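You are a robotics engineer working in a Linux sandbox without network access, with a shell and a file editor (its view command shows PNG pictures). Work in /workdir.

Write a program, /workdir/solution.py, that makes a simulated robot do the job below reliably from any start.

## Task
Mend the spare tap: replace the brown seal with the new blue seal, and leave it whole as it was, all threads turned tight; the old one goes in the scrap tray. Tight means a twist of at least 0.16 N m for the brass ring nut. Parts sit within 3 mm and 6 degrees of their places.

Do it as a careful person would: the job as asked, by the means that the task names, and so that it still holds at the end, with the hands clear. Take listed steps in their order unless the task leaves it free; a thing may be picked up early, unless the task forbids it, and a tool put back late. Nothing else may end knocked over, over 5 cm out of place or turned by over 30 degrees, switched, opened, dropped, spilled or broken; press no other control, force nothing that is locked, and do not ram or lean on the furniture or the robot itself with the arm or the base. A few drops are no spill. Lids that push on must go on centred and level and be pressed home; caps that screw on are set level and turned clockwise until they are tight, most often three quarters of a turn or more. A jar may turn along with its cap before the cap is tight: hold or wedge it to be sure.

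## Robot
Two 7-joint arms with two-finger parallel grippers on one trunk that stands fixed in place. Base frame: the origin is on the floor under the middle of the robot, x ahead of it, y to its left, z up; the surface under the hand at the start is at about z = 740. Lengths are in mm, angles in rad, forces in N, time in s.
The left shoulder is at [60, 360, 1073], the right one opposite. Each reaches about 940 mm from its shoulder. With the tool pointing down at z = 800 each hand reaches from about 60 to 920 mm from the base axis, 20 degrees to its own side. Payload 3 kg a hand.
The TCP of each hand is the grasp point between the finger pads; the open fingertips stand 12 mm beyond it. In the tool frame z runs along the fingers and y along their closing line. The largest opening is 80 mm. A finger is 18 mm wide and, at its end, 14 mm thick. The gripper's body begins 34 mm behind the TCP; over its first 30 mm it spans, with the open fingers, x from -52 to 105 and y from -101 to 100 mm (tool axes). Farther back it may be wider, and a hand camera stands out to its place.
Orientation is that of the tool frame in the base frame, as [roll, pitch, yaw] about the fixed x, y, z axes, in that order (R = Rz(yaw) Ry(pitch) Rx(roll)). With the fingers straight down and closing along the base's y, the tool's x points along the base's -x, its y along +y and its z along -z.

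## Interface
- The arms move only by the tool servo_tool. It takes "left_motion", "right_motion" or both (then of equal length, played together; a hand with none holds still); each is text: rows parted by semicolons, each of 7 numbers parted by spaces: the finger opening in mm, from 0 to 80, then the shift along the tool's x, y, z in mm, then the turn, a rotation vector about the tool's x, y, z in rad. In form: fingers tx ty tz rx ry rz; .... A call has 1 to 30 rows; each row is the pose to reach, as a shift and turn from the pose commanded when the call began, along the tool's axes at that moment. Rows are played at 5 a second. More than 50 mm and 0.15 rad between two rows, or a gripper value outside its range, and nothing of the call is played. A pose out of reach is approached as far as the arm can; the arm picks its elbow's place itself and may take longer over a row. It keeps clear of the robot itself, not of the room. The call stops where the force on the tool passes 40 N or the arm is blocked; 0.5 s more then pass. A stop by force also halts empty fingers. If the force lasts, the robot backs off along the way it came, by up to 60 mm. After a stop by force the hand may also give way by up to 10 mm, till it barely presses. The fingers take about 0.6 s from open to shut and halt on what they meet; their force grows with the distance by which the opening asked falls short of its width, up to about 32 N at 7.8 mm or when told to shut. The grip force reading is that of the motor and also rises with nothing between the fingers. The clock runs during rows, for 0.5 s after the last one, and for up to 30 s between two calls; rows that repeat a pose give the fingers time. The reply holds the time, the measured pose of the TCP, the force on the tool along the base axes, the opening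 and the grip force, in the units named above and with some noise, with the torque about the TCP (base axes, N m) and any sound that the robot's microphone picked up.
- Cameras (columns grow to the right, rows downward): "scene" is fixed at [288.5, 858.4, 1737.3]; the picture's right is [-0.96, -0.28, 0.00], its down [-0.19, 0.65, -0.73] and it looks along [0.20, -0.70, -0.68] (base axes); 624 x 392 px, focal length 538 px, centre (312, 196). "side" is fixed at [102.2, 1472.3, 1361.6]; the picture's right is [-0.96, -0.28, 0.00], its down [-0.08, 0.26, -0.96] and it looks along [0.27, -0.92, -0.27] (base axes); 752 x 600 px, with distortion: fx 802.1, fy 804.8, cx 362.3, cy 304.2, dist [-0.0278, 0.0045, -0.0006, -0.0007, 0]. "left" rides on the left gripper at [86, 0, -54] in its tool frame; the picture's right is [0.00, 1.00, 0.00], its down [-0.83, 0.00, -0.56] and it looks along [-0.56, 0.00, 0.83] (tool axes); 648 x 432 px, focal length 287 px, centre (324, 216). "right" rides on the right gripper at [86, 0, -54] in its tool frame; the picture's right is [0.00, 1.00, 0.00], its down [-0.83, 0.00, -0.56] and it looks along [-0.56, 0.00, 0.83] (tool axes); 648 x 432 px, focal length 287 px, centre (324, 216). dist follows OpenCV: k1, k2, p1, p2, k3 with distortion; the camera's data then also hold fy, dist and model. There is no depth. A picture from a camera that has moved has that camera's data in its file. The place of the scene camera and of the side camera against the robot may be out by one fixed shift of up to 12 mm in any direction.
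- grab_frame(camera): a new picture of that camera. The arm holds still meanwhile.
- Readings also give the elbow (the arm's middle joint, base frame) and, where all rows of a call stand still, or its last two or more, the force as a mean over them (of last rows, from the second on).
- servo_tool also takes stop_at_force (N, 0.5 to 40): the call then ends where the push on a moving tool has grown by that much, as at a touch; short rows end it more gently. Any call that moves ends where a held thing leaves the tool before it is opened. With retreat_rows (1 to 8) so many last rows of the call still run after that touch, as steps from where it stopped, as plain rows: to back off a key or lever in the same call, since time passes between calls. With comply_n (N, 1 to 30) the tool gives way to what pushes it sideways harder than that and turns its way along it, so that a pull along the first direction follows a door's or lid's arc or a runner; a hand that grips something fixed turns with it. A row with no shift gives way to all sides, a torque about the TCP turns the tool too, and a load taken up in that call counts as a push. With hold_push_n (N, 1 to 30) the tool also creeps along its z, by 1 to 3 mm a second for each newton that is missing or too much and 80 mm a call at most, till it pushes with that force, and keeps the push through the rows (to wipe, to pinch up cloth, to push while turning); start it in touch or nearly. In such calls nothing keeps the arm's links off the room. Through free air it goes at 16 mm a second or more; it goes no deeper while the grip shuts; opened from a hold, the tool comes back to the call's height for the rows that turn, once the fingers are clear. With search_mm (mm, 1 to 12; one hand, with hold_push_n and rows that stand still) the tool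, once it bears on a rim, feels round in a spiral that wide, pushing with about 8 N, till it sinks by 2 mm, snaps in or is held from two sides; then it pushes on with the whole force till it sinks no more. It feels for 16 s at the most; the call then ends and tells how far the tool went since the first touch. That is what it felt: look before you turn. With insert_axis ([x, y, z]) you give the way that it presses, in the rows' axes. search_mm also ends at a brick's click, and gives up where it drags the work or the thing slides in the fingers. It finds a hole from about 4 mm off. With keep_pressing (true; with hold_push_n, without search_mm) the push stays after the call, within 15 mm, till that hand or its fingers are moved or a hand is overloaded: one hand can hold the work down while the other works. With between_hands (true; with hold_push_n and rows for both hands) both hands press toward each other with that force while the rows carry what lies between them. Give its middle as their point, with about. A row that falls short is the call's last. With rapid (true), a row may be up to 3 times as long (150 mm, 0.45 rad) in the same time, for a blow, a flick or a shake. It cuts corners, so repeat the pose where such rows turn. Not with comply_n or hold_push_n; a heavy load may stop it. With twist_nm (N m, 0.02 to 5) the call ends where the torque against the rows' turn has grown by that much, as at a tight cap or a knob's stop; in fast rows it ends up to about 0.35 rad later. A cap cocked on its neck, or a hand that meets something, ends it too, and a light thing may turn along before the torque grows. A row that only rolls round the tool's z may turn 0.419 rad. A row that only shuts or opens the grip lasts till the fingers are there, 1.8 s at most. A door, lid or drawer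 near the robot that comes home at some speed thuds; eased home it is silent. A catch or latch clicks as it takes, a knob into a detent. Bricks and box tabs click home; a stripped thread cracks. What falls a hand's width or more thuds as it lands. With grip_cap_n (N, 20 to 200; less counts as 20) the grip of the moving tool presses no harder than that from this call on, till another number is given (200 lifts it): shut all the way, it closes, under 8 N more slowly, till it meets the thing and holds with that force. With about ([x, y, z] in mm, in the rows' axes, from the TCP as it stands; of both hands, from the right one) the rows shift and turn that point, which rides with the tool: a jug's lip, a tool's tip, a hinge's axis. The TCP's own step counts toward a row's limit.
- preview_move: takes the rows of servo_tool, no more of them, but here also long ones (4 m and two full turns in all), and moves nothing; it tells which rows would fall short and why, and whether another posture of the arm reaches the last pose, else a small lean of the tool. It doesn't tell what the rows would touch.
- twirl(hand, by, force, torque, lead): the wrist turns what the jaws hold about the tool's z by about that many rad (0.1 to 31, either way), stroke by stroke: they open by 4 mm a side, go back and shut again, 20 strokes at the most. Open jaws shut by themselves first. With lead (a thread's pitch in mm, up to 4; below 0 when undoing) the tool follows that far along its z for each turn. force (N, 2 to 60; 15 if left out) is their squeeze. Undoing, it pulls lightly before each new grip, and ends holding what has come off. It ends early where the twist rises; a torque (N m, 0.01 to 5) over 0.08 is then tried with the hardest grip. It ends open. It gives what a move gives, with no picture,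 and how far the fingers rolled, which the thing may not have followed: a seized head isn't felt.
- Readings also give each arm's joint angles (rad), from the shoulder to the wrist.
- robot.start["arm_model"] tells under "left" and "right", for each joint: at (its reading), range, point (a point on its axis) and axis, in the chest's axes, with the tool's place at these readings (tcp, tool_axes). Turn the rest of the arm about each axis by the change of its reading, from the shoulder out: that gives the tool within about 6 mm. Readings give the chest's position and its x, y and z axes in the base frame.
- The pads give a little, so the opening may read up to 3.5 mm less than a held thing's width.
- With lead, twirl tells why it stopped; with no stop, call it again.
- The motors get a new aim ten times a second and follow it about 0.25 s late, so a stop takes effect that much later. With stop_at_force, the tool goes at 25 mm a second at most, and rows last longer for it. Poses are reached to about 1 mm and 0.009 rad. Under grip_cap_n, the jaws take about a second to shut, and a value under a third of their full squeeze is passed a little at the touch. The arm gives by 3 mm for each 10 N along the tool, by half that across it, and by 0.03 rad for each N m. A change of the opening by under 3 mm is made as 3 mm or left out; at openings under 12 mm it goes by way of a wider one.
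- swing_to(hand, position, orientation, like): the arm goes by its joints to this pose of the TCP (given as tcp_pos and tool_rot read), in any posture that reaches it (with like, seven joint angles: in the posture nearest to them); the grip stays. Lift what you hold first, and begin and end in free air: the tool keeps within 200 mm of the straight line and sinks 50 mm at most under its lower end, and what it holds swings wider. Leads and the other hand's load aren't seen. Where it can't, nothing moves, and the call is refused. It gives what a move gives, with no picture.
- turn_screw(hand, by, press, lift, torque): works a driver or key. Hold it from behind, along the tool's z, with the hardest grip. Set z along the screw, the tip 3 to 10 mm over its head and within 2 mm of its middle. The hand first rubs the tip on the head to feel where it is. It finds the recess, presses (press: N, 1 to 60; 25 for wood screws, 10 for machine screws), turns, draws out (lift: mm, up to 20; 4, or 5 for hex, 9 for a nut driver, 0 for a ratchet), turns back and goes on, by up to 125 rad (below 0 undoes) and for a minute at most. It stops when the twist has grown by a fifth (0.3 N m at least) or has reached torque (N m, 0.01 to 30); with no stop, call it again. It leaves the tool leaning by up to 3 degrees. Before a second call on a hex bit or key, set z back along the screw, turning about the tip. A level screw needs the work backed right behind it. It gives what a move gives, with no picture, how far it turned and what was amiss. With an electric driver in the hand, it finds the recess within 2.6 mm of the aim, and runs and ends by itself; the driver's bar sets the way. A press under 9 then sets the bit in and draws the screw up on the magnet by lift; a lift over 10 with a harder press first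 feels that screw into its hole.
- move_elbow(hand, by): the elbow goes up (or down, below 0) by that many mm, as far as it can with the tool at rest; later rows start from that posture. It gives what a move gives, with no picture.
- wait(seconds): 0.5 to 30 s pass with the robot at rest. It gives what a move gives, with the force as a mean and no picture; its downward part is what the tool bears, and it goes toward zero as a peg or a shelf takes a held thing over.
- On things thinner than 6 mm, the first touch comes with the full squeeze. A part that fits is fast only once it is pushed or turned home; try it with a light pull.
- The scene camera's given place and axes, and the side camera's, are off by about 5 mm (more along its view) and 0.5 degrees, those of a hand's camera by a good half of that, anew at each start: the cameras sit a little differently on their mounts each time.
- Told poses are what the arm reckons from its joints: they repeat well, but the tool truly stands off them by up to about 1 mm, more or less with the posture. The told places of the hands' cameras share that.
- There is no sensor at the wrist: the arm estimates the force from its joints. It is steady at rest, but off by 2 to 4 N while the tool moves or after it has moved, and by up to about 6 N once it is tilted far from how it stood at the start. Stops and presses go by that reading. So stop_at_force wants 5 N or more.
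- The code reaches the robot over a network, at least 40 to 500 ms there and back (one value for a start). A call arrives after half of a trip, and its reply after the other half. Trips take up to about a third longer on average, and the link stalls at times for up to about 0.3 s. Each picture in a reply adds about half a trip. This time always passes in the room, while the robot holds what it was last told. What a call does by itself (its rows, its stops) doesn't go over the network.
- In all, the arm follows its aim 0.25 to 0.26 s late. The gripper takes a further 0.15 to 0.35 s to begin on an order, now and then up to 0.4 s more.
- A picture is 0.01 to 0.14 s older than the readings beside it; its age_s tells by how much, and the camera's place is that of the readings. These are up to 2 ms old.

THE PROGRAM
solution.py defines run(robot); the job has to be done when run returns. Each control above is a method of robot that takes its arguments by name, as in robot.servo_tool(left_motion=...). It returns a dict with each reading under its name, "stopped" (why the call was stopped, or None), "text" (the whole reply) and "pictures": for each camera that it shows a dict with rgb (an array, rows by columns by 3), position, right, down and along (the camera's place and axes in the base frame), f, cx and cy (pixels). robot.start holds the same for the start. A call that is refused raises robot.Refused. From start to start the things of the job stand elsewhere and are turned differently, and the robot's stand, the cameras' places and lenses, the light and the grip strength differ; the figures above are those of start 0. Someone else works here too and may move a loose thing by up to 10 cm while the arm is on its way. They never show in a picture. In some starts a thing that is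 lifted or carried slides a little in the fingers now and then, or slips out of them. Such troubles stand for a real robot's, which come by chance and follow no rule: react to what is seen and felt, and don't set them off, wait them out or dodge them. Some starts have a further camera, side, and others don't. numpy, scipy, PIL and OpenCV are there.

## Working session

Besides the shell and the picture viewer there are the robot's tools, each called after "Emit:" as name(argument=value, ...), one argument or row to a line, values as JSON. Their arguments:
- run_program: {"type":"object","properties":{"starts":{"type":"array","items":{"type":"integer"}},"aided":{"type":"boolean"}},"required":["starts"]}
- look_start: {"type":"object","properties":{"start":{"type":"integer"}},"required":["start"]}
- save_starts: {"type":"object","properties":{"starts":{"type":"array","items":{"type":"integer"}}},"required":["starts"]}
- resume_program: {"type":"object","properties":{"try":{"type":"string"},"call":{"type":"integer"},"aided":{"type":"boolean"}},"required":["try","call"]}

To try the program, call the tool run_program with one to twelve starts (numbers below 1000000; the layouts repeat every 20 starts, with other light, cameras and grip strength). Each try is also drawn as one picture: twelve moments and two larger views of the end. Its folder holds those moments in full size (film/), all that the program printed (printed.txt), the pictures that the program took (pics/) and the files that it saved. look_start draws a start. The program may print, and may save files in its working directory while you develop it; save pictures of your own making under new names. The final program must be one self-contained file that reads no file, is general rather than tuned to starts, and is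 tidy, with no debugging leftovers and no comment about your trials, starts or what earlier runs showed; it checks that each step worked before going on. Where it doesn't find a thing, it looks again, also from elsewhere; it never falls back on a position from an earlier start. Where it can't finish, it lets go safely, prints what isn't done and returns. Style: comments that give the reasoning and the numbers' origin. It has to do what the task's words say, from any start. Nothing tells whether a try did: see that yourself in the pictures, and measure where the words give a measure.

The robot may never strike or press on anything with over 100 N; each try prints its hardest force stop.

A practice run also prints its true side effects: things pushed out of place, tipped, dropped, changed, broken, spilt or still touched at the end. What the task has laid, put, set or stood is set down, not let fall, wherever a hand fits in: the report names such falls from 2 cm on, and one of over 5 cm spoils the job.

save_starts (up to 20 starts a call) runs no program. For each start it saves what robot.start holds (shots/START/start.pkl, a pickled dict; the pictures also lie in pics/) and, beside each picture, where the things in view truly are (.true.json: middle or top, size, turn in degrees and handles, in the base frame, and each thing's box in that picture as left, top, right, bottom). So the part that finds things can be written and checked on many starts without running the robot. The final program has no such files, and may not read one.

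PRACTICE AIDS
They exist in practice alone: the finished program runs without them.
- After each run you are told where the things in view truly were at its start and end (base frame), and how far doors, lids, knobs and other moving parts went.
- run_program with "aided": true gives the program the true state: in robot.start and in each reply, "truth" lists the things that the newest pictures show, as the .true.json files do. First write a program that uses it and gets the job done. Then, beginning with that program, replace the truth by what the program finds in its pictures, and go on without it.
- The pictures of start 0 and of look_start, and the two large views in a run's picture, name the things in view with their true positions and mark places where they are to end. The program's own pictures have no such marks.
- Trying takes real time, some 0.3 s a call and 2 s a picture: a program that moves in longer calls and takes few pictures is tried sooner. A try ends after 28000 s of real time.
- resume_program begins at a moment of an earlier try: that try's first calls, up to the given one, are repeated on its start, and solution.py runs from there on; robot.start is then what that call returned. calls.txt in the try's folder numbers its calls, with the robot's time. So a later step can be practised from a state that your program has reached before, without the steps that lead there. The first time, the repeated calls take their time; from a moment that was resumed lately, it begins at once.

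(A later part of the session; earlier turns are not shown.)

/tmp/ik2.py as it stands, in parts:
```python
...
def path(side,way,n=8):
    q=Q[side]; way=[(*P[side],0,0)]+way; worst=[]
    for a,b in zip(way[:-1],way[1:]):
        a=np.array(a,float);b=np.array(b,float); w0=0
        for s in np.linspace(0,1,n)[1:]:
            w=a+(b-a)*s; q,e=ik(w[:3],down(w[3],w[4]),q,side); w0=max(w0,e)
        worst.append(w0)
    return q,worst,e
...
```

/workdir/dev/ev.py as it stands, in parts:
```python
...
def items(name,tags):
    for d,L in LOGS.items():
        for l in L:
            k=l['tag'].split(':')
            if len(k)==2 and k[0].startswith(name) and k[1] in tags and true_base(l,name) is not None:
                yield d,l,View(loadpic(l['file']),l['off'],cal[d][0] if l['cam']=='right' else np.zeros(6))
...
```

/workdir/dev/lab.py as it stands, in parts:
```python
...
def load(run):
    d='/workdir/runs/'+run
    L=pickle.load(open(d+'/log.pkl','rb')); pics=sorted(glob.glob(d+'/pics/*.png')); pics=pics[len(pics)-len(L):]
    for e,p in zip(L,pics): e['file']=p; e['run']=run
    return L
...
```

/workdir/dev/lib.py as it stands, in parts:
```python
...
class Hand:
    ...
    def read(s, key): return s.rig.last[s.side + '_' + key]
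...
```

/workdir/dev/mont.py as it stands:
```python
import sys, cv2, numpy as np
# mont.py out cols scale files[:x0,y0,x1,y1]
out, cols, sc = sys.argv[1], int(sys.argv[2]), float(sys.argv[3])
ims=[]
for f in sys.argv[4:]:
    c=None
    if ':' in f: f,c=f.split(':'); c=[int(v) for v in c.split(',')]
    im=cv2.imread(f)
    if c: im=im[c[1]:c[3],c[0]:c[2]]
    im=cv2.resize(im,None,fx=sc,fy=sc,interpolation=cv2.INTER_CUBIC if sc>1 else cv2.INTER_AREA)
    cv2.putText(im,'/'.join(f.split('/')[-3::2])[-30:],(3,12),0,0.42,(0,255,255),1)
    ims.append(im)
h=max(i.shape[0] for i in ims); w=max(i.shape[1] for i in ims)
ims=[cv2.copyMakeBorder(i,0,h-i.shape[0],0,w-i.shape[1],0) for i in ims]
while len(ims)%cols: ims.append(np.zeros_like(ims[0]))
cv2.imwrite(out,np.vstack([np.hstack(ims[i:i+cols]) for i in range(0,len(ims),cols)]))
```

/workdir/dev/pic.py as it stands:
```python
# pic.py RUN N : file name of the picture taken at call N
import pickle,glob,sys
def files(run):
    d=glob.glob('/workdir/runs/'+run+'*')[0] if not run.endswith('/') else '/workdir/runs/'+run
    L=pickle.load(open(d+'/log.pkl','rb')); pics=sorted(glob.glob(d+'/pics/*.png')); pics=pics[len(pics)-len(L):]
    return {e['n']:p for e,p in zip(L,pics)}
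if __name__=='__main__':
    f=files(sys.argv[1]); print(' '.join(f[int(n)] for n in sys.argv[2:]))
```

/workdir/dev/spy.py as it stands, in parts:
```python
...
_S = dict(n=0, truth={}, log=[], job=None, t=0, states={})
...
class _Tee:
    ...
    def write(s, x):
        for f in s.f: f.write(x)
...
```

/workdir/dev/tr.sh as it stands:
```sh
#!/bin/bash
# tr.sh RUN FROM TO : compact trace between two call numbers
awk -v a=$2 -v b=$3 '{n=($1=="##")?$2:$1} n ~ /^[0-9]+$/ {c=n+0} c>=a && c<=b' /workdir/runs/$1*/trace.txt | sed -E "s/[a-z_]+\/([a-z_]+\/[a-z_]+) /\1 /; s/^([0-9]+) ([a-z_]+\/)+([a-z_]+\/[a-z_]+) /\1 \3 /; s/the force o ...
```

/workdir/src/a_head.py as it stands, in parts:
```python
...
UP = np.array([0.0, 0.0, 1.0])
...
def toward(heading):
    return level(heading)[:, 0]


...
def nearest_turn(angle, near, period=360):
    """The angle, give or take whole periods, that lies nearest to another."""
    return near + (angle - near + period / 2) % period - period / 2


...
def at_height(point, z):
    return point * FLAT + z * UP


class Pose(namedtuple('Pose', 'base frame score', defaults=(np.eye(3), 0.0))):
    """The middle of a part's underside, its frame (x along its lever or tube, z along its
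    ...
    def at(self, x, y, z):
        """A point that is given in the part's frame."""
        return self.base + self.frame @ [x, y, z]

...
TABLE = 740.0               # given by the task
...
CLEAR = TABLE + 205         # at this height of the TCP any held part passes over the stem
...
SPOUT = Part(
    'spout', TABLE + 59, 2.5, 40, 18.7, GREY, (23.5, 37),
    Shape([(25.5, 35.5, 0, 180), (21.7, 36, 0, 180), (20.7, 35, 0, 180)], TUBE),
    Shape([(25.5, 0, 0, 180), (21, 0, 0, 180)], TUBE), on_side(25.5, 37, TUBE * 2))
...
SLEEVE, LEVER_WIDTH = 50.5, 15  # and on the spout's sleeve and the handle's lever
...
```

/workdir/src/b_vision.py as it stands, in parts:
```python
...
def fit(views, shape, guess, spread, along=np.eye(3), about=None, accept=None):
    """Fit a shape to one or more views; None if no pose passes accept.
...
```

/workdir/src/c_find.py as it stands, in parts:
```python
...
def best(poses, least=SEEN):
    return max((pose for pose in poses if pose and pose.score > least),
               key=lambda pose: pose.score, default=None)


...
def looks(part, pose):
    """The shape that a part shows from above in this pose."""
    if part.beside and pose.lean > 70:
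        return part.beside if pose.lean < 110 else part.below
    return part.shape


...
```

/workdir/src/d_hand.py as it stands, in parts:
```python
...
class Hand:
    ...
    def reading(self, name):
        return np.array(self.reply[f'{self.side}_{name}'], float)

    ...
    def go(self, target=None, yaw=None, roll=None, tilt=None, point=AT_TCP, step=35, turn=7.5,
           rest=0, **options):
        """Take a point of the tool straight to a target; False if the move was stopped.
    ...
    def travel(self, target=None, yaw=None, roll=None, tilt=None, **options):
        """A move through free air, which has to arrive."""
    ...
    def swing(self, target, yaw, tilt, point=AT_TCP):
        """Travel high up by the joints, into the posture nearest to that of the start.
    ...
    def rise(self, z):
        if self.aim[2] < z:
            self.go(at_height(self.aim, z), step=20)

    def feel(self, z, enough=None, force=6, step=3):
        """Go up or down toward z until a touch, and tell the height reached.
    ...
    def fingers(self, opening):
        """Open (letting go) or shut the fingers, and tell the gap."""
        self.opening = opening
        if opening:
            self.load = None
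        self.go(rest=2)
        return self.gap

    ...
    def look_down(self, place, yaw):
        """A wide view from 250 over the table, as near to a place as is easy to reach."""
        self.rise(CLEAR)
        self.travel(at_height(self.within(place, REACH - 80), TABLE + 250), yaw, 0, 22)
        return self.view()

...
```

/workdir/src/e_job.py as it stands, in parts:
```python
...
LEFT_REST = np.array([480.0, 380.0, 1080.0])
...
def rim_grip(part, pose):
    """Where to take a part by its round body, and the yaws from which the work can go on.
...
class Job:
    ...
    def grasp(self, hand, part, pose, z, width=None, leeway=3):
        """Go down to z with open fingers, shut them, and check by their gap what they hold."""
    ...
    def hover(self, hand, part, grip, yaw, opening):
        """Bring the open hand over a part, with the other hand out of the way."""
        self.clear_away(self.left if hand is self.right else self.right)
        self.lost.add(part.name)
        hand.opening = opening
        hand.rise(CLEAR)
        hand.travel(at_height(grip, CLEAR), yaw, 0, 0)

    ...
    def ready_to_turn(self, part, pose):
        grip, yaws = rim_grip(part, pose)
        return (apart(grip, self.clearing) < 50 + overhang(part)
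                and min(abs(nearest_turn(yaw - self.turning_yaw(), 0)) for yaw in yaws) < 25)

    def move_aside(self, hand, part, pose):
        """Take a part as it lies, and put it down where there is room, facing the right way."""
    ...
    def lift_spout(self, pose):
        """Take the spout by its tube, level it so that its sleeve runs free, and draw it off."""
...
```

```bash
cd /workdir && python dev/pic.py 070 272 275 281 284 287 2>/dev/null; python - <<'E'
import sys; sys.path.insert(0,'dev')
import pic
f=pic.files('070')
print({k:v.split('/')[-1] for k,v in f.items()})
E
```

```text
/workdir/runs/070_start36/pics/316_right.png /workdir/runs/070_start36/pics/319_right.png /workdir/runs/070_start36/pics/325_right.png /workdir/runs/070_start36/pics/328_right.png /workdir/runs/070_start36/pics/331_right.png
{208: '249_right.png', 223: '265_right.png', 240: '283_right.png', 245: '289_scene.png', 246: '290_right.png', 248: '292_scene.png', 249: '293_right.png', 251: '295_scene.png', 252: '296_right.png', 254: '298_scene.png', 255: '299_right.png', 258: '302_scene.png', 259: '303_right.png', 261: '305_scene.png', 262: '306_right.png', 266: '310_right.png', 271: '315_scene.png', 272: '316_right.png', 274: '318_scene.png', 275: '319_right.png', 277: '321_scene.png', 278: '322_right.png', 280: '324_scene.png', 281: '325_right.png', 283: '327_scene.png', 284: '328_right.png', 286: '330_scene.png', 287: '331_right.png', 291: '335_right.png', 297: '341_scene.png', 298: '342_right.png', 300: '344_scene.png', 301: '345_right.png', 303: '347_scene.png', 304: '348_right.png', 306: '350_scene.png', 307: '351_right.png', 310: '354_scene.png', 311: '355_right.png', 313: '357_scene.png', 314: '358_right.png'}
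```

```bash
cd /workdir && P=runs/070_start36/pics; python dev/mont.py /tmp/m.png 3 0.8 $P/316_right.png $P/319_right.png $P/322_right.png $P/325_right.png $P/328_right.png $P/331_right.png; python dev/mont.py /tmp/m2.png 3 2.5 $P/315_scene.png:200,60,420,220 $P/318_scene.png:200,60,420,220 $P/321_scene.png:200,60,420,220 $P/324_scene.png:200,60,420,220 $P/327_scene.png:200,60,420,220 $P/330_scene.png:200,60,420,220
```

```text
(no output)
```

View /tmp/m.png

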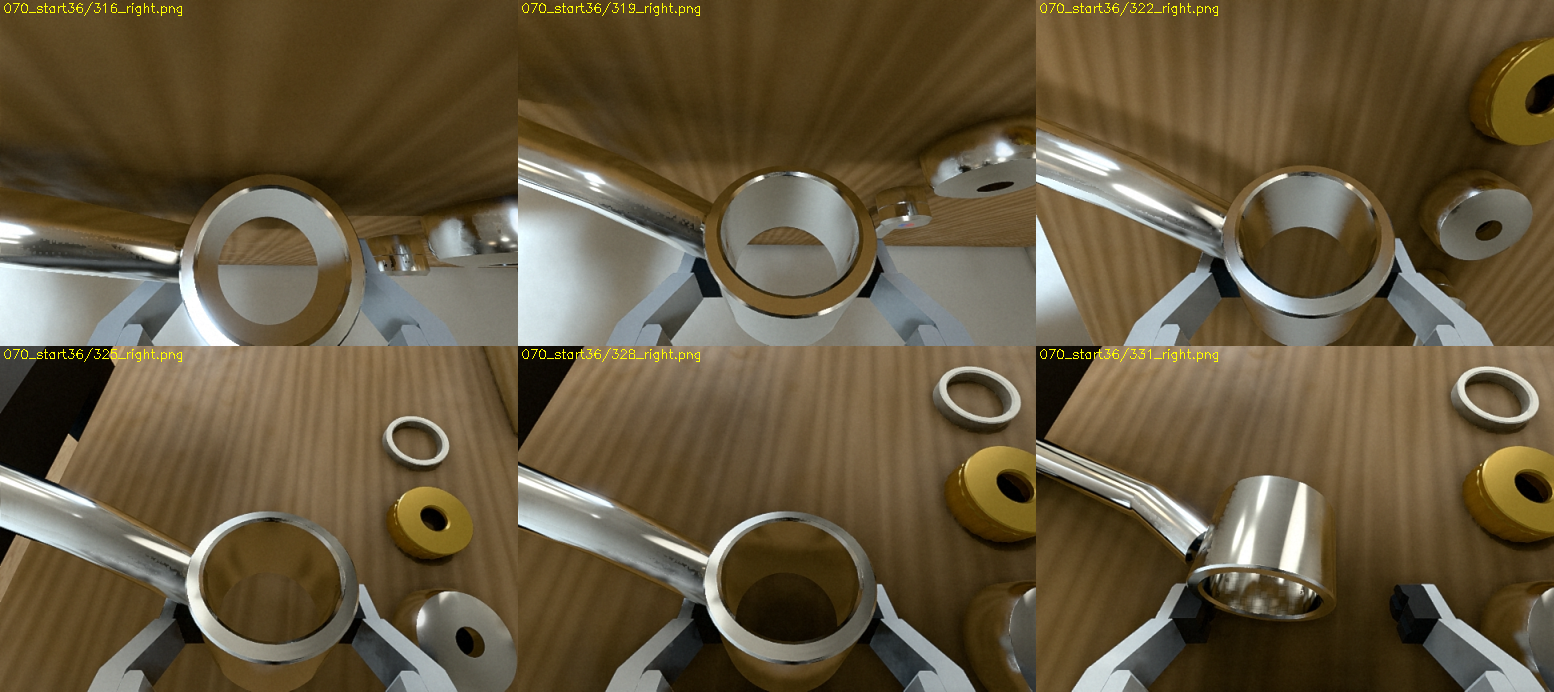

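View /tmp/m2.png

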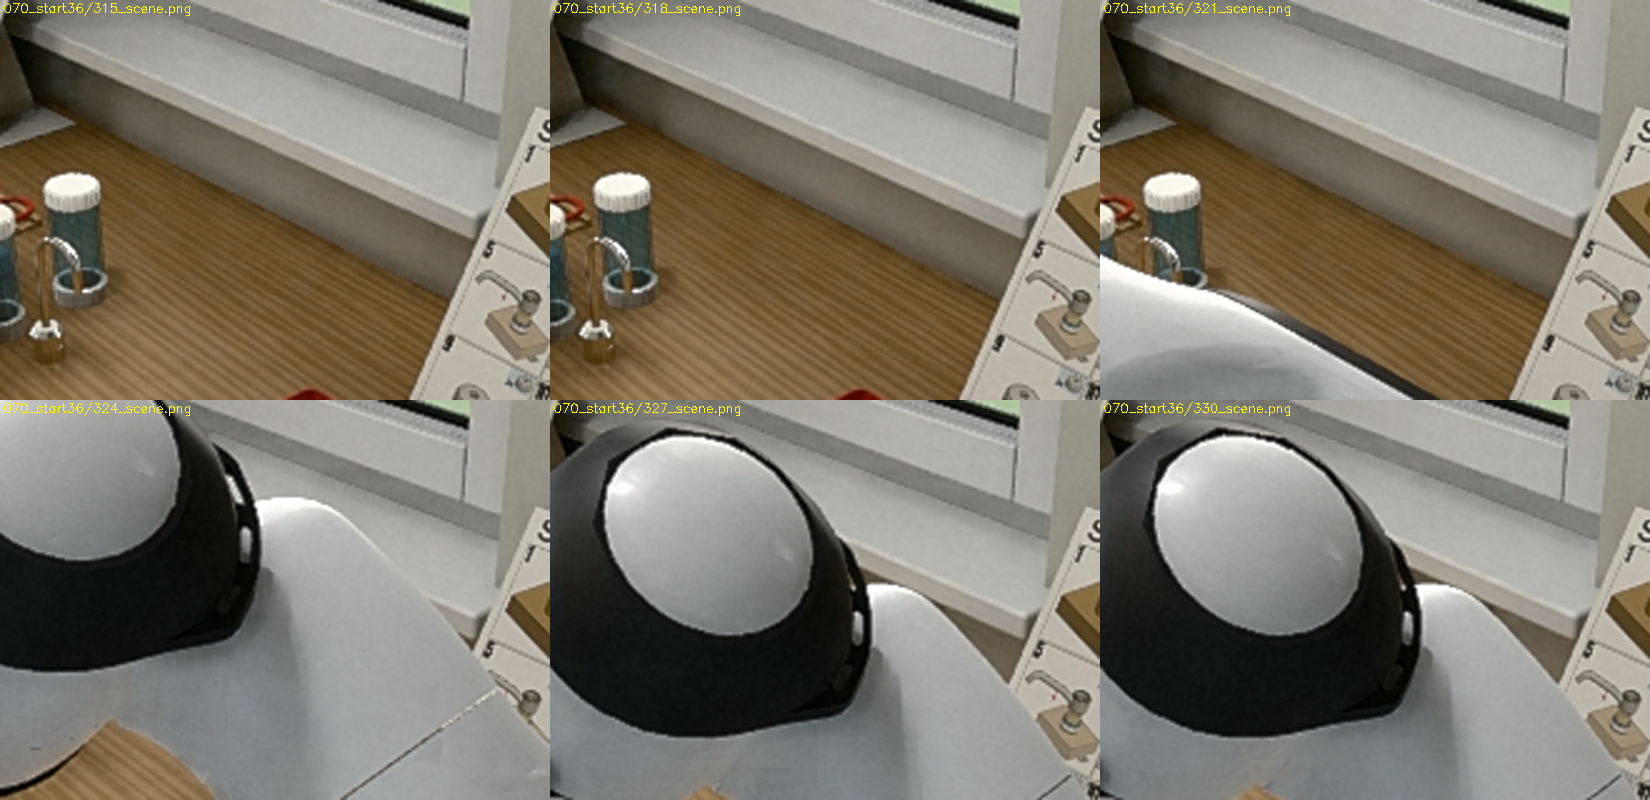

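```bash
cd /workdir && cat > dev/x8.py <<'E'
def T():
    return [v for k,v in _S['truth'].items() if 'swivel' in k][0]
def show(spy, job, tag):
    spy.grab_frame(camera='right'); t=T()
    print(_S['n'],tag,np.round(job.right.at-job.tap),'gap',job.right.gap,'spout',np.round(np.array(t['centre'])-job.tap),t['tilt'],t['yaw'])
def true_pose(job):
    hand=job.right; v=hand.look_down(job.clearing,0); t=T(); c=np.array(t['centre'],float); out=[]
    for pitch,roll in ((6,90),(6,-90)) if abs(t['tilt']-90)<20 else ((17,0),) if t['tilt']<90 else ((-14,180),):
        R=Rotation.from_euler('ZYX',[t['yaw'],pitch,roll],True).as_matrix(); p=Pose(c-R@[78,0,41.5],R)
        out.append(p._replace(score=fit([v],looks(SPOUT,p),p,(2,2,2,2,2,2)).score))
    print('   true tilt',t['tilt'])
    job.where['spout']=best(out,-1); return job.where['spout']
def topple(job):
    hand=job.right; pose=job.where['spout']
    job.lift_spout(pose); hand.travel(at_height(job.clearing,CLEAR),20); hand.travel(at_height(job.clearing,TABLE+85),roll=55); hand.fingers(78); hand.rise(CLEAR); hand.travel(roll=0)
def experiment(job, spy):
    hand=job.right; part=SPOUT
    for zg,mid,last,op in VARS:
        for _ in range(5):
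            pose=true_pose(job) if 'done' in _S else job.where['spout']; _S['done']=1
            if pose.lean<35: topple(job)
            elif not job.ready_to_turn(part,pose): job.move_aside(hand,part,pose)
            else: break
        print('--',zg,mid,last,op,'lean %.0f'%pose.lean)
        grip, yaws = rim_grip(part, pose); grip=pose.at(0,0,zg)
        yaw=min((nearest_turn(y,-70) for y in yaws),key=lambda y:abs(y+70))
        job.hover(hand, part, grip, yaw, 70)
        hand.travel(grip + 40 * UP, tilt=-30)
        try: job.grasp(hand, part, pose, max(grip[2], TABLE + 17), SLEEVE, leeway=4)
        except Trouble as e: print(e); hand.rise(CLEAR); continue
        hand.rise(TABLE + 65); show(spy,job,'risen')
        hand.travel(tilt=mid, turn=5); show(spy,job,'mid')
        hand.go(at_height(hand.aim,TABLE+26),step=8)
        hand.go(at_height(hand.aim+10*toward(yaw),TABLE+13),step=2,stop_at_force=20); show(spy,job,'pressed')
        hand.go(at_height(hand.aim,TABLE+24),step=4)
        hand.travel(tilt=last, turn=5); show(spy,job,'turned')
        hand.feel(TABLE + (17 if last<52 else 20)); show(spy,job,'down')
        if op<78: hand.fingers(op); show(spy,job,'loose')
        hand.fingers(78); show(spy,job,'open')
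        hand.go(hand.aim + 45 * toward(yaw) + 5 * UP, step=8); show(spy,job,'away'); hand.rise(CLEAR)
VARS=[(4,25,55,78),(4,25,55,54),(4,15,50,78),(4,15,55,54)]
E
python dev/mk.py 066_start36 "put on the spout" dev/x8.py
```

```text
call 204 put on the spout
```

Emit:
resume_program(
  try="066_start36",
  call=204,
  aided=true,
)

```text
start 36: the program ran to its end; ended at 465 s after 20 calls; force stops 0; side effects: none; picture: runs/071_start36/film.png
truly, at the start (base frame, mm): foot gasket middle [685.0, -150.0, 777.0], turned -90.0 degrees; foot flange middle [685.0, -150.0, 785.0], turned -90.0 degrees; blue seal middle [501.0, -16.0, 756.0], turned -73.0 degrees; swivel spout middle [621.0, -105.0, 839.0], turned 145.0 degrees; slip ring middle [685.0, -150.0, 840.0], turned -90.0 degrees; dome cover middle [685.0, -150.0, 856.0], turned -90.0 degrees; chrome handle middle [685.0, -187.0, 887.0], turned -90.0 degrees; brown seal middle [685.0, -150.0, 795.0], turned -90.0 degrees; scrap top [755.0, 60.0, 744.0], turned -90.0 degrees; swan neck spout middle [675.0, 329.0, 810.0], turned -90.0 degrees; clear housing middle [565.0, 430.0, 804.0], turned -90.0 degrees; clear housing middle [665.0, 430.0, 804.0], turned -90.0 degrees; blue knob middle [575.0, 340.0, 753.0], turned -90.0 degrees; ring rest middle [480.0, 51.0, 746.0], turned -73.0 degrees
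truly, at the end (base frame, mm): foot gasket middle [685.0, -150.0, 777.0], turned -90.0 degrees; foot flange middle [685.0, -150.0, 785.0], turned -90.0 degrees; blue seal middle [685.0, -150.0, 795.0], turned 106.0 degrees; swivel spout middle [386.0, -419.0, 758.0], turned -2.0 degrees; slip ring middle [539.0, -244.0, 744.0], turned -138.0 degrees; valve cartridge middle [685.0, -150.0, 853.0], turned -90.0 degrees; brass ring nut middle [535.0, -320.0, 748.0], turned -105.0 degrees; dome cover middle [536.0, -394.0, 752.0], turned -146.0 degrees; chrome handle middle [535.0, -508.0, 758.0], turned -90.0 degrees; brown seal middle [756.0, 67.0, 748.0], turned -88.0 degrees; scrap top [755.0, 60.0, 744.0], turned -90.0 degrees; clear housing middle [565.0, 430.0, 804.0], turned -90.0 degrees; clear housing middle [665.0, 430.0, 804.0], turned -90.0 degrees; blue knob middle [575.0, 340.0, 753.0], turned -90.0 degrees; swan neck spout middle [675.0, 329.0, 810.0], turned -90.0 degrees; clear housing middle [765.0, 430.0, 804.0], turned -90.0 degrees
   true tilt 90
-- 4 25 55 78 lean 90
Traceback (most recent call last):
  File "solution.py", line 1764, in run
    else: _resume(spy)
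          ~~~~~~~^^^^^
  File "solution.py", line 1771, in _resume
    if 'experiment' in globals(): return experiment(job, spy)
                                         ~~~~~~~~~~^^^^^^^^^^
  File "solution.py", line 1802, in experiment
    hand.travel(grip + 40 * UP, tilt=-30)
    ~~~~~~~~~~~^^^^^^^^^^^^^^^^^^^^^^^^^^
  File "solution.py", line 793, in travel
    raise Trouble(f'the {self.side} hand cannot reach its goal')
<run_path>.Trouble: the right hand cannot reach its goal
t=465 calls=224
```

```bash
cd /workdir && dev/tr.sh 071 204 224 220
```

```text
205 hover/rise r t422 [0.4 -0.1 944.6] [-90.7 0.3 0.2] F [-0.2 1.5 0.7] gap 44.5 E266,-297,1319 
206 hover/travel r t427 [11.8 -113.4 945. ] [73.8 0.1 0. ] F [-0.8 1.8 2.1] gap 44.5 E270,-381,1321 
207 hover/travel r t431 [21.7 -200.9 944.2] [-159.9 -0.1 0.2] F [-0.2 1. 2.2] gap 44.5 E269,-461,1301 
208 lift_spout/view PIC right
209 lift_spout/travel r t433 [20.4 -201.2 816.2] [-160.2 -0. 0.2] F [-1.7 0.9 0.9] gap 44.5 E313,-471,1246 
210 grasp/feel r t436 [20.5 -201.6 791.5] [-160.2 -0.1 0.2] F [-2.3 0.6 0.8] gap 44.5 E320,-472,1233 {f8} 
211 grasp/fingers r t438 [20.4 -201.6 791.4] [-160.2 -0.1 0.3] F [-2.7 -0.1 0.3] gap 18.8 E320,-472,1233 
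212 topple/lift_spout r t438 [21.6 -200.8 796.7] [-160.1 0.1 -1.7] F [-2.3 -0.3 -3.6] gap 18.8 E323,-470,1232 
213 topple/lift_spout r t441 [21.8 -201.4 834.3] [-160.1 0.1 -1.5] F [-1.2 -0.5 -3. ] gap 18.8 E310,-468,1253 
214 lift_spout/rise r t443 [22. -201.4 944.3] [-160.1 0. -1.5] F [-1.3 2.2 -1.9] gap 18.8 E273,-456,1301 
215 topple/travel r t448 [-291.2 -255.5 943.9] [35.4 0.1 -1.7] F [0.4 1.2 -2. ] gap 18.8 E16,-233,1370 
216 topple/travel r t449 [-320.2 -259.6 944.3] [20. 0.1 -1.8] F [-0.1 1.1 -1.9] gap 18.8 E-11,-204,1351 
217 topple/travel r t452 [-319.6 -259.5 824.6] [19.9 54.9 -1.6] F [-2. 2.1 -1.1] gap 18.8 E180,-488,1349 
218 topple/fingers r t454 [-319.8 -259.5 824.3] [19.9 55.1 -1.6] F [-1.4 1.9 0.3] gap 77.8 E179,-488,1348 
219 topple/rise r t456 [-319.8 -259.2 944. ] [19.9 55. -1.6] F [-0.1 2.2 -2.5] gap 77.8 E122,-383,1393 
220 topple/travel r t458 [-320. -259.8 944.6] [20.2 -0.1 -1.6] F [-2.5 0.7 0.5] gap 77.8 E-6,-186,1340 
221 look_down/travel r t460 [-320.1 -259.6 989.4] [0.2 0.1 22. ] F [-0.6 0.8 -2. ] gap 77.8 E53,-179,1345 
222 look_down/view PIC right
 true tilt 90
-- 4 25 55 78 lean 90
223 hover/travel r t464 [-377.8 -304.4 944. ] [-92.2 0.1 -0.1] F [-0.2 1.9 0.2] gap 69.9 E20,-82,1239 
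224 experiment/travel r t465 [-376.3 -304.4 901.3] [-92. -0.1 -9.3] F [-1.4 0.3 1.2] gap 69.9 E33,-36,1030 
Traceback (most recent call last):
 File "solution.py", line 1764, in run
 else: _resume(spy)
 ~~~~~~~^^^^^
 File "solution.py", line 1771, in _resume
 if 'experiment' in globals(): return experiment(job, spy)
 ~~~~~~~~~~^^^^^^^^^^
 File "solution.py", line 1802, in experiment
 hand.travel(grip + 40 * UP, tilt=-30)
 ~~~~~~~~~~~^^^^^^^^^^^^^^^^^^^^^^^^^^
 File "solution.py", line 793, in travel
 raise Trouble(f'the {self.side} hand cannot reach its goal')
<run_path>.Trouble: the right hand cannot reach its goal
t=465 calls=224
```

```bash
cd /workdir && cat dev/kin.py | head -40; cat dev/x6.py | head -40; cat > dev/x9.py <<'E'
def experiment(job, spy):
    hand=job.right; hand.opening=70; job.left.travel(LEFT_REST,0,0,20)
    for place in ([365,-410],[365,-260]):
      for yaw in (-70,-35,0,45,90,135,180):
        p=np.array([*place,TABLE+40.]); out=[]
        try:
            hand.swing(at_height(p,CLEAR+60),yaw,0)
            E=lambda: out.append('E%d,%d,%d'%tuple(hand.reading('elbow'))+' q6 %.1f q7 %.1f'%tuple(hand.reading('joint angles')[5:]))
            E(); hand.travel(p+40*UP,tilt=-30); E(); hand.travel(p,tilt=62,turn=5); E()
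        except Trouble as e: out.append(str(e)+str(hand.angles))
        print(place,yaw,*out,sep=' | ')
        hand.go(at_height(hand.aim,CLEAR),tilt=0,roll=0)
E
python dev/mk.py dev/x9.py; python - <<'E'
import pickle
s=pickle.load(open('/workdir/shots/0/start.pkl','rb'))
print([j['range'] for j in s['arm_model']['right']['joints']] if 'joints' in s['arm_model']['right'] else s['arm_model']['right'])
E
```

```text
import numpy as np, pickle
from scipy.spatial.transform import Rotation as Rot
from scipy.optimize import least_squares
S=pickle.load(open('/workdir/shots/0/start.pkl','rb'))
def fk(q, side='right', pts=False):
    m=S['arm_model'][side]
    R=np.eye(3); t=np.array(S['chest position'],float); out=[]
    for qi,a,p,ax in zip(q,m['at'],m['point'],m['axis']):
        p=np.array(p); ax=np.array(ax)/np.linalg.norm(ax)
        out.append(R@p+t)
        Ri=Rot.from_rotvec(ax*(qi-a)).as_matrix()
        t=t+R@(p-Ri@p); R=R@Ri
    P=R@np.array(m['tcp'])+t; T=R@np.array(m['tool_axes']).T
    return (P,T,out) if pts else (P,T)
def ik(p,R,q0,side='right',margin=0.05):
    rg=np.array(S['arm_model'][side]['range'])
    lo,hi=rg[:,0]+margin,rg[:,1]-margin
    q0=np.clip(q0,lo+1e-3,hi-1e-3)
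    def f(q):
        P,T=fk(q,side)
        return np.r_[P-p,300*Rot.from_matrix(T@R.T).as_rotvec(),0.3*(q-q0)]
    s=least_squares(f,q0,bounds=(lo,hi),max_nfev=60)
    return s.x,np.linalg.norm(s.fun[:6])
def Rz(a): return Rot.from_rotvec([0,0,a]).as_matrix()
def Ry(a): return Rot.from_rotvec([0,a,0]).as_matrix()
DOWN=np.diag([-1.0,1,-1])
def down(yaw=0.0, pitch=0.0): return Rz(np.radians(yaw)) @ Ry(-np.radians(pitch)) @ DOWN
def experiment(job, spy):
    hand=job.right; old=hand.call
    def call(tool, **kw):
        r=old(tool, **kw)
        if hand.at[2]<950 and apart(hand.at,job.tap)<20:
            spy.grab_frame(camera='right'); t=_S['truth']
            print(_S['n'], np.round(hand.at[2]), {k:(v['yaw'],v['tilt'],v['centre'][2]) for k,v in t.items() if 'handle' in k or 'cartr' in k})
        return r
    hand.call=call
    job.put_on(HANDLE)
    pose=job.seated(HANDLE)
    for yaw in (90,):
        hand.travel(at_height(job.tap,HANDLE.seat+19), 84); hand.fingers(0); hand.go(yaw=90); hand.fingers(58); hand.rise(CLEAR)
{'at': [0.19914, 0.00209, 0.07662, 2.02144, 0.00035, 1.11666, 0.27437], 'range': [[-2.86234, 2.86234], [-1.72788, 1.72788], [-2.86234, 2.86234], [0.10472, 3.03687], [-2.86234, 2.86234], [-0.57596, 3.12414], [-3.64774, 2.07694]], 'point': [[60.0, -360.0, 0.0], [60.0, -360.0, 0.0], [60.6, -359.9, 316.0], [140.0, -337.4, 315.8], [507.0, -233.5, 222.1], [507.0, -233.5, 222.1], [591.8, -209.5, 115.2]], 'axis': [[0.0, 0.0, 1.0], [-0.1979, 0.9802, 0.0], [0.002, 0.0004, 1.0], [-0.2724, 0.9622, 0.0002], [0.8653, 0.245, -0.4374], [-0.2722, 0.9622, 0.0005], [0.0013, 0.0009, -1.0]], 'slides': [False, False, False, False, False, False, False], 'tcp': [591.9, -209.4, 15.2], 'tool_axes': [[-1.0, -0.0014, -0.0013], [-0.0014, 1.0, 0.0009], [0.0013, 0.0009, -1.0]]}
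```

Emit:
run_program(
  starts=[36],
  aided=true,
)

```text
start 36: the program ran to its end; ended at 222 s after 83 calls; force stops 0; side effects: none; picture: runs/072_start36/film.png
truly, at the start (base frame, mm): foot gasket middle [685.0, -150.0, 777.0], turned -90.0 degrees; foot flange middle [685.0, -150.0, 785.0], turned -90.0 degrees; blue seal middle [501.0, -16.0, 756.0], turned -73.0 degrees; swivel spout middle [621.0, -105.0, 839.0], turned 145.0 degrees; slip ring middle [685.0, -150.0, 840.0], turned -90.0 degrees; dome cover middle [685.0, -150.0, 856.0], turned -90.0 degrees; chrome handle middle [685.0, -187.0, 887.0], turned -90.0 degrees; brown seal middle [685.0, -150.0, 795.0], turned -90.0 degrees; scrap top [755.0, 60.0, 744.0], turned -90.0 degrees; swan neck spout middle [675.0, 329.0, 810.0], turned -90.0 degrees; clear housing middle [565.0, 430.0, 804.0], turned -90.0 degrees; clear housing middle [665.0, 430.0, 804.0], turned -90.0 degrees; blue knob middle [575.0, 340.0, 753.0], turned -90.0 degrees; ring rest middle [480.0, 51.0, 746.0], turned -73.0 degrees
truly, at the end (base frame, mm): foot gasket middle [685.0, -150.0, 777.0], turned -90.0 degrees; foot flange middle [685.0, -150.0, 785.0], turned -90.0 degrees; blue seal middle [501.0, -16.0, 756.0], turned -73.0 degrees; swivel spout middle [621.0, -105.0, 839.0], turned 145.0 degrees; slip ring middle [685.0, -150.0, 840.0], turned -90.0 degrees; dome cover middle [685.0, -150.0, 856.0], turned -90.0 degrees; chrome handle middle [685.0, -187.0, 887.0], turned -90.0 degrees; brown seal middle [685.0, -150.0, 795.0], turned -90.0 degrees; scrap top [755.0, 60.0, 744.0], turned -90.0 degrees; clear housing middle [565.0, 430.0, 804.0], turned -90.0 degrees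; clear housing middle [665.0, 430.0, 804.0], turned -90.0 degrees; blue knob middle [575.0, 340.0, 753.0], turned -90.0 degrees; swan neck spout middle [675.0, 329.0, 810.0], turned -90.0 degrees; ring rest middle [480.0, 51.0, 746.0], turned -73.0 degrees; clear housing middle [765.0, 430.0, 804.0], turned -90.0 degrees
[365, -410] | -70 | E-61,-258,1359 q6 1.0 q7 0.8 | E124,-149,1313 q6 -0.0 q7 0.8 | E331,-288,1241 q6 1.7 q7 -0.2
[365, -410] | -35 | E-90,-461,1344 q6 1.0 q7 0.8 | E27,-60,1197 q6 0.5 q7 -0.7 | E326,-221,1201 q6 1.8 q7 -0.4
[365, -410] | 0 | E-90,-468,1342 q6 1.0 q7 0.2 | the right hand cannot reach its goal[ -0.4   0.1 -15.8]
[365, -410] | 45 | E-89,-455,1347 q6 1.0 q7 -0.6 | E138,-373,1390 q6 0.4 q7 -2.6 | E281,-312,1306 q6 1.3 q7 -0.2
[365, -410] | 90 | E-41,-656,1162 q6 1.6 q7 -0.9 | E-66,-656,1121 q6 1.0 q7 -1.3 | E282,-450,1292 q6 1.6 q7 0.0
[365, -410] | 135 | E-41,-658,1162 q6 1.6 q7 -1.7 | E13,-681,1098 q6 1.5 q7 -1.8 | the right hand met something on its way[135.1   0.1  -2.7]
[365, -410] | 180 | E77,-38,1126 q6 1.7 q7 2.1 | E159,-51,1037 q6 1.8 q7 2.1 | the right hand cannot reach its goal[180.2  -0.2  42.3]
[365, -260] | -70 | E-100,-190,1301 q6 1.2 q7 1.0 | E-39,-104,1252 q6 0.5 q7 1.3 | E273,-233,1285 q6 1.6 q7 -0.0
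[365, -260] | -35 | E-94,-251,1339 q6 1.1 q7 0.5 | E61,-161,1332 q6 -0.2 q7 0.9 | E279,-217,1268 q6 1.6 q7 -0.1
[365, -260] | 0 | E-96,-244,1335 q6 1.1 q7 -0.1 | E-17,-118,1278 q6 0.4 q7 -1.3 | E244,-137,1225 q6 1.7 q7 -0.4
[365, -260] | 45 | E-42,-445,1370 q6 0.9 q7 -0.3 | E148,-333,1386 q6 0.3 q7 -2.8 | E178,-104,1238 q6 1.4 q7 -0.6
[365, -260] | 90 | E-31,-473,1365 q6 1.0 q7 -1.0 | E162,-503,1348 q6 0.1 q7 -2.0 | E332,-372,1252 q6 1.7 q7 0.1
[365, -260] | 135 | E96,-658,1203 q6 1.5 q7 -1.2 | E128,-676,1112 q6 1.2 q7 -1.5 | E319,-395,1268 q6 1.7 q7 -0.1
[365, -260] | 180 | E137,-672,1129 q6 1.7 q7 -1.9 | E211,-647,1108 q6 1.6 q7 -2.0 | E267,-432,1314 q6 1.4 q7 -0.3
t=222 calls=83
```

```bash
cd /workdir && python - <<'E'
s=open('dev/x8.py').read()
s=s.replace("        job.hover(hand, part, grip, yaw, 70)\n        hand.travel(grip + 40 * UP, tilt=-30)\n","        hand.opening=70; hand.swing(at_height(grip,CLEAR+60),yaw,0)\n        hand.travel(grip + 40 * UP, tilt=-30)\n")
open('dev/x8.py','w').write(s)
E
python dev/mk.py 066_start36 "put on the spout" dev/x8.py
```

```text
call 204 put on the spout
```

Emit:
resume_program(
  try="066_start36",
  call=204,
  aided=true,
)

```text
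start 36: the program ran to its end; ended at 468 s after 22 calls; force stops 0; side effects: none; picture: runs/073_start36/film.png
truly, at the start (base frame, mm): foot gasket middle [685.0, -150.0, 777.0], turned -90.0 degrees; foot flange middle [685.0, -150.0, 785.0], turned -90.0 degrees; blue seal middle [501.0, -16.0, 756.0], turned -73.0 degrees; swivel spout middle [621.0, -105.0, 839.0], turned 145.0 degrees; slip ring middle [685.0, -150.0, 840.0], turned -90.0 degrees; dome cover middle [685.0, -150.0, 856.0], turned -90.0 degrees; chrome handle middle [685.0, -187.0, 887.0], turned -90.0 degrees; brown seal middle [685.0, -150.0, 795.0], turned -90.0 degrees; scrap top [755.0, 60.0, 744.0], turned -90.0 degrees; swan neck spout middle [675.0, 329.0, 810.0], turned -90.0 degrees; clear housing middle [565.0, 430.0, 804.0], turned -90.0 degrees; clear housing middle [665.0, 430.0, 804.0], turned -90.0 degrees; blue knob middle [575.0, 340.0, 753.0], turned -90.0 degrees; ring rest middle [480.0, 51.0, 746.0], turned -73.0 degrees
truly, at the end (base frame, mm): foot gasket middle [685.0, -150.0, 777.0], turned -90.0 degrees; foot flange middle [685.0, -150.0, 785.0], turned -90.0 degrees; blue seal middle [685.0, -150.0, 795.0], turned 106.0 degrees; swivel spout middle [381.0, -410.0, 758.0], turned -3.0 degrees; slip ring middle [539.0, -244.0, 744.0], turned -138.0 degrees; valve cartridge middle [685.0, -150.0, 853.0], turned -90.0 degrees; brass ring nut middle [535.0, -320.0, 748.0], turned -105.0 degrees; dome cover middle [536.0, -394.0, 752.0], turned -146.0 degrees; chrome handle middle [535.0, -508.0, 758.0], turned -90.0 degrees; brown seal middle [756.0, 67.0, 748.0], turned -88.0 degrees; scrap top [755.0, 60.0, 744.0], turned -90.0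 degrees; clear housing middle [565.0, 430.0, 804.0], turned -90.0 degrees; clear housing middle [665.0, 430.0, 804.0], turned -90.0 degrees; blue knob middle [575.0, 340.0, 753.0], turned -90.0 degrees; swan neck spout middle [675.0, 329.0, 810.0], turned -90.0 degrees; clear housing middle [765.0, 430.0, 804.0], turned -90.0 degrees
   true tilt 90
-- 4 25 55 78 lean 90
Traceback (most recent call last):
  File "solution.py", line 1764, in run
    else: _resume(spy)
          ~~~~~~~^^^^^
  File "solution.py", line 1771, in _resume
    if 'experiment' in globals(): return experiment(job, spy)
                                         ~~~~~~~~~~^^^^^^^^^^
  File "solution.py", line 1802, in experiment
    hand.travel(grip + 40 * UP, tilt=-30)
    ~~~~~~~~~~~^^^^^^^^^^^^^^^^^^^^^^^^^^
  File "solution.py", line 793, in travel
    raise Trouble(f'the {self.side} hand cannot reach its goal')
<run_path>.Trouble: the right hand cannot reach its goal
t=468 calls=226
```

```bash
cd /workdir && dev/tr.sh 073 221 226 220 | head -8; python - <<'E'
import pickle
q=pickle.load(open('/workdir/runs/073_start36/q.pkl','rb'))
for e in q[-6:]: print(e[0],e[2],e[3],e[4])
q=pickle.load(open('/workdir/runs/072_start36/q.pkl','rb'))
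for e in q[1:14]: print(e[0],e[2],e[3],e[4])
E
tail -3 runs/073_start36/calls.txt | cut -c1-600
```

```text
221 look_down/travel r t460 [-320.7 -260.3 990.3] [-0.3 0.2 22. ] F [-0.4 0.7 -1.3] gap 77.8 E53,-179,1344 
222 look_down/view PIC right
 true tilt 90
-- 4 25 55 78 lean 90
223 swing/rise r t462 [-320. -259.9 1005.1] [-0.1 0.2 22. ] F [-0.5 1.4 0. ] gap 69.9 E49,-176,1343 
224 experiment/swing r t465 [-383.4 -293.2 1004.6] [-93. -0.1 -0.1] F [0. -0.2 0.2] gap 69.9 E-102,-208,1313 {'position': [301.57100450225084, -443.38876571020234, 1005.0], 'orientation': [3.141592653589793, 0.0, 1.51843
225 swing/travel r t466 [-383.3 -293.1 1004.9] [-93. -0.1 -0.1] F [-0.1 -0.2 0.2] gap 69.9 E-102,-208,1313 
226 experiment/travel r t468 [-382. -293.8 938.4] [-92.9 -0. -10.2] F [-0.5 0.3 0.6] gap 69.9 E15,-38,1045 
220 [-0.867, -0.754, 0.841, 2.941, 0.747, 0.88, -1.052] [-6.9, -186.1, 1341.2] [364.8, -410.5, 945.0]
221 [-1.15, -0.696, 0.986, 2.634, 0.431, 1.367, -0.574] [53.9, -179.0, 1344.9] [364.3, -410.5, 990.3]
223 [-1.136, -0.712, 0.953, 2.611, 0.415, 1.408, -0.578] [49.1, -176.8, 1343.1] [365.0, -410.1, 1005.1]
224 [-0.628, -0.984, 0.337, 3.011, 0.311, 1.11, 1.044] [-102.0, -208.0, 1313.0] [301.6, -443.4, 1004.6]
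225 [-0.63, -0.984, 0.337, 3.011, 0.311, 1.11, 1.042] [-102.0, -208.0, 1313.0] [301.7, -443.3, 1004.9]
226 [-1.185, -1.719, 1.337, 3.035, 1.262, 1.59, 0.532] [15.9, -38.1, 1045.0] [303.0, -444.0, 938.4]
2 [-0.51, -0.735, 0.368, 2.878, 0.298, 0.984, 0.824] [-61.1, -258.1, 1359.1] [365.1, -410.7, 1005.2]
3 [-0.508, -0.738, 0.37, 2.88, 0.297, 0.988, 0.824] [-61.1, -258.1, 1359.1] [364.5, -409.9, 1005.4]
4 [-1.541, -0.583, 2.114, 2.978, 1.044, -0.023, 0.794] [124.1, -149.1, 1313.9] [364.9, -410.6, 820.2]
5 [-2.644, -0.864, 2.208, 2.351, 1.086, 1.737, -0.178] [331.2, -288.0, 1241.3] [364.6, -410.7, 780.1]
6 [-1.183, -1.112, 1.166, 2.876, 1.061, 1.229, 0.297] [28.9, -81.9, 1242.1] [364.6, -409.1, 944.5]
7 [-1.18, -1.192, 0.988, 2.81, 0.908, 1.384, 0.323] [18.2, -78.0, 1232.1] [364.4, -409.8, 1004.5]
8 [0.36, -0.791, -0.553, 2.868, -0.449, 1.03, 0.805] [-89.0, -461.9, 1345.0] [365.5, -409.9, 1004.4]
9 [0.356, -0.796, -0.55, 2.869, -0.449, 1.033, 0.805] [-90.0, -461.9, 1344.1] [364.7, -409.9, 1005.4]
10 [-1.208, -1.058, 1.995, 2.939, 2.262, 0.522, -0.668] [27.0, -60.2, 1197.9] [364.3, -410.9, 821.0]
11 [-2.435, -1.009, 2.169, 2.183, 0.812, 1.77, -0.417] [326.1, -221.9, 1201.9] [364.8, -409.7, 780.1]
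12 [-1.18, -1.108, 1.157, 2.88, 1.061, 1.225, -0.318] [28.0, -82.9, 1244.1] [364.5, -410.2, 945.2]
13 [-1.175, -1.185, 0.981, 2.81, 0.902, 1.381, -0.288] [17.2, -79.1, 1234.0] [364.5, -409.7, 1005.4]
14 [0.387, -0.805, -0.581, 2.866, -0.473, 1.044, 0.209] [-89.0, -470.0, 1342.1] [365.3, -409.7, 1004.9]
224 465.0 s swing_to
225 465.9 s servo_tool
226 467.8 s servo_tool
```

```bash
cd /workdir && python - <<'E'
import json,glob,numpy as np
for s in range(20):
    T={}
    for f in glob.glob(f'shots/{s}/pics/*.true.json'):
        d=json.load(open(f)); d=d['things'] if isinstance(d,dict) else d
        for t in d: T[t['name']]=t
    tap=np.array([v for k,v in T.items() if 'dome' in k][0]['centre'])
    o=[]
    for k,v in T.items():
        c=np.array(v.get('centre') or v.get('top'))-tap
        if c[0]<-100 and 'swivel' not in k: o.append(f"{k} {c[:2]} {v.get('yaw')} {v.get('size')}")
    print(s,tap[:2],'; '.join(x for x in o if 'housing' not in x and 'knob' not in x))
E
python dev/mont.py /tmp/m.png 2 1.2 runs/066_start36/pics/*_right.png 2>/dev/null >/dev/null; python - <<'E'
import pickle,sys,os
sys.path.insert(0,'/workdir/dev'); import pic
f=pic.files('066_start36'); L=pickle.load(open('/workdir/runs/066_start36/log.pkl','rb'))
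fs=[f[e['n']] for e in L if 'overview' in e['tag']][:2]
os.system('python /workdir/dev/mont.py /tmp/m.png 2 1.2 '+' '.join(fs))
E
```

```text
0 [685.   0.] blue seal [-226.   18.] -104.0 [51.0, 51.0, 8.0]; ring rest [-209.   86.] -104.0 [210.0, 34.0, 12.0]
1 [685. -50.] blue seal [-184.  121.] -64.0 [51.0, 51.0, 8.0]; ring rest [-215.  184.] -64.0 [210.0, 34.0, 12.0]
2 [ 685. -200.] 
3 [685.   0.] blue seal [-226.   88.] -97.0 [51.0, 51.0, 8.0]; ring rest [-217.  158.] -97.0 [210.0, 34.0, 12.0]
4 [ 685. -100.] ring rest [-114.  191.] -78.0 [210.0, 34.0, 12.0]
5 [ 685. -100.] blue seal [-106.   35.] -66.0 [51.0, 51.0, 8.0]
6 [735. -50.] blue seal [-117.  181.] -83.0 [51.0, 51.0, 8.0]; ring rest [-126.  251.] -83.0 [210.0, 34.0, 12.0]
7 [ 685. -100.] 
8 [ 735. -200.] blue seal [-135.  211.] -119.0 [51.0, 51.0, 8.0]
9 [ 685. -100.] blue seal [-139.   85.] -97.0 [51.0, 51.0, 8.0]; ring rest [-130.  154.] -97.0 [210.0, 34.0, 12.0]
10 [735. -50.] blue seal [-199.  146.] -87.0 [51.0, 51.0, 8.0]; ring rest [-204.  216.] -87.0 [210.0, 34.0, 12.0]
11 [ 735. -200.] blue seal [-188.   52.] -93.0 [51.0, 51.0, 8.0]; ring rest [-184.  122.] -93.0 [210.0, 34.0, 12.0]
12 [ 685. -100.] blue seal [-144.  182.] -100.0 [51.0, 51.0, 8.0]; ring rest [-132.  251.] -100.0 [210.0, 34.0, 12.0]
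13 [ 685. -100.] 
14 [ 685. -100.] blue seal [-154.   43.] -83.0 [51.0, 51.0, 8.0]; ring rest [-163.  112.] -83.0 [210.0, 34.0, 12.0]
15 [ 685. -100.] blue seal [-202.   30.] -110.0 [51.0, 51.0, 8.0]
16 [ 685. -150.] blue seal [-184.  134.] -73.0 [51.0, 51.0, 8.0]; ring rest [-205.  201.] -73.0 [210.0, 34.0, 12.0]
17 [ 685. -100.] blue seal [-192.  106.] -126.0 [51.0, 51.0, 8.0]; ring rest [-151.  162.] -126.0 [210.0, 34.0, 12.0]
18 [ 735. -100.] blue seal [-149.   59.] -124.0 [51.0, 51.0, 8.0]; ring rest [-110.  117.] -124.0 [210.0, 34.0, 12.0]
19 [ 685. -100.] blue seal [-121.   67.] -109.0 [51.0, 51.0, 8.0]
```

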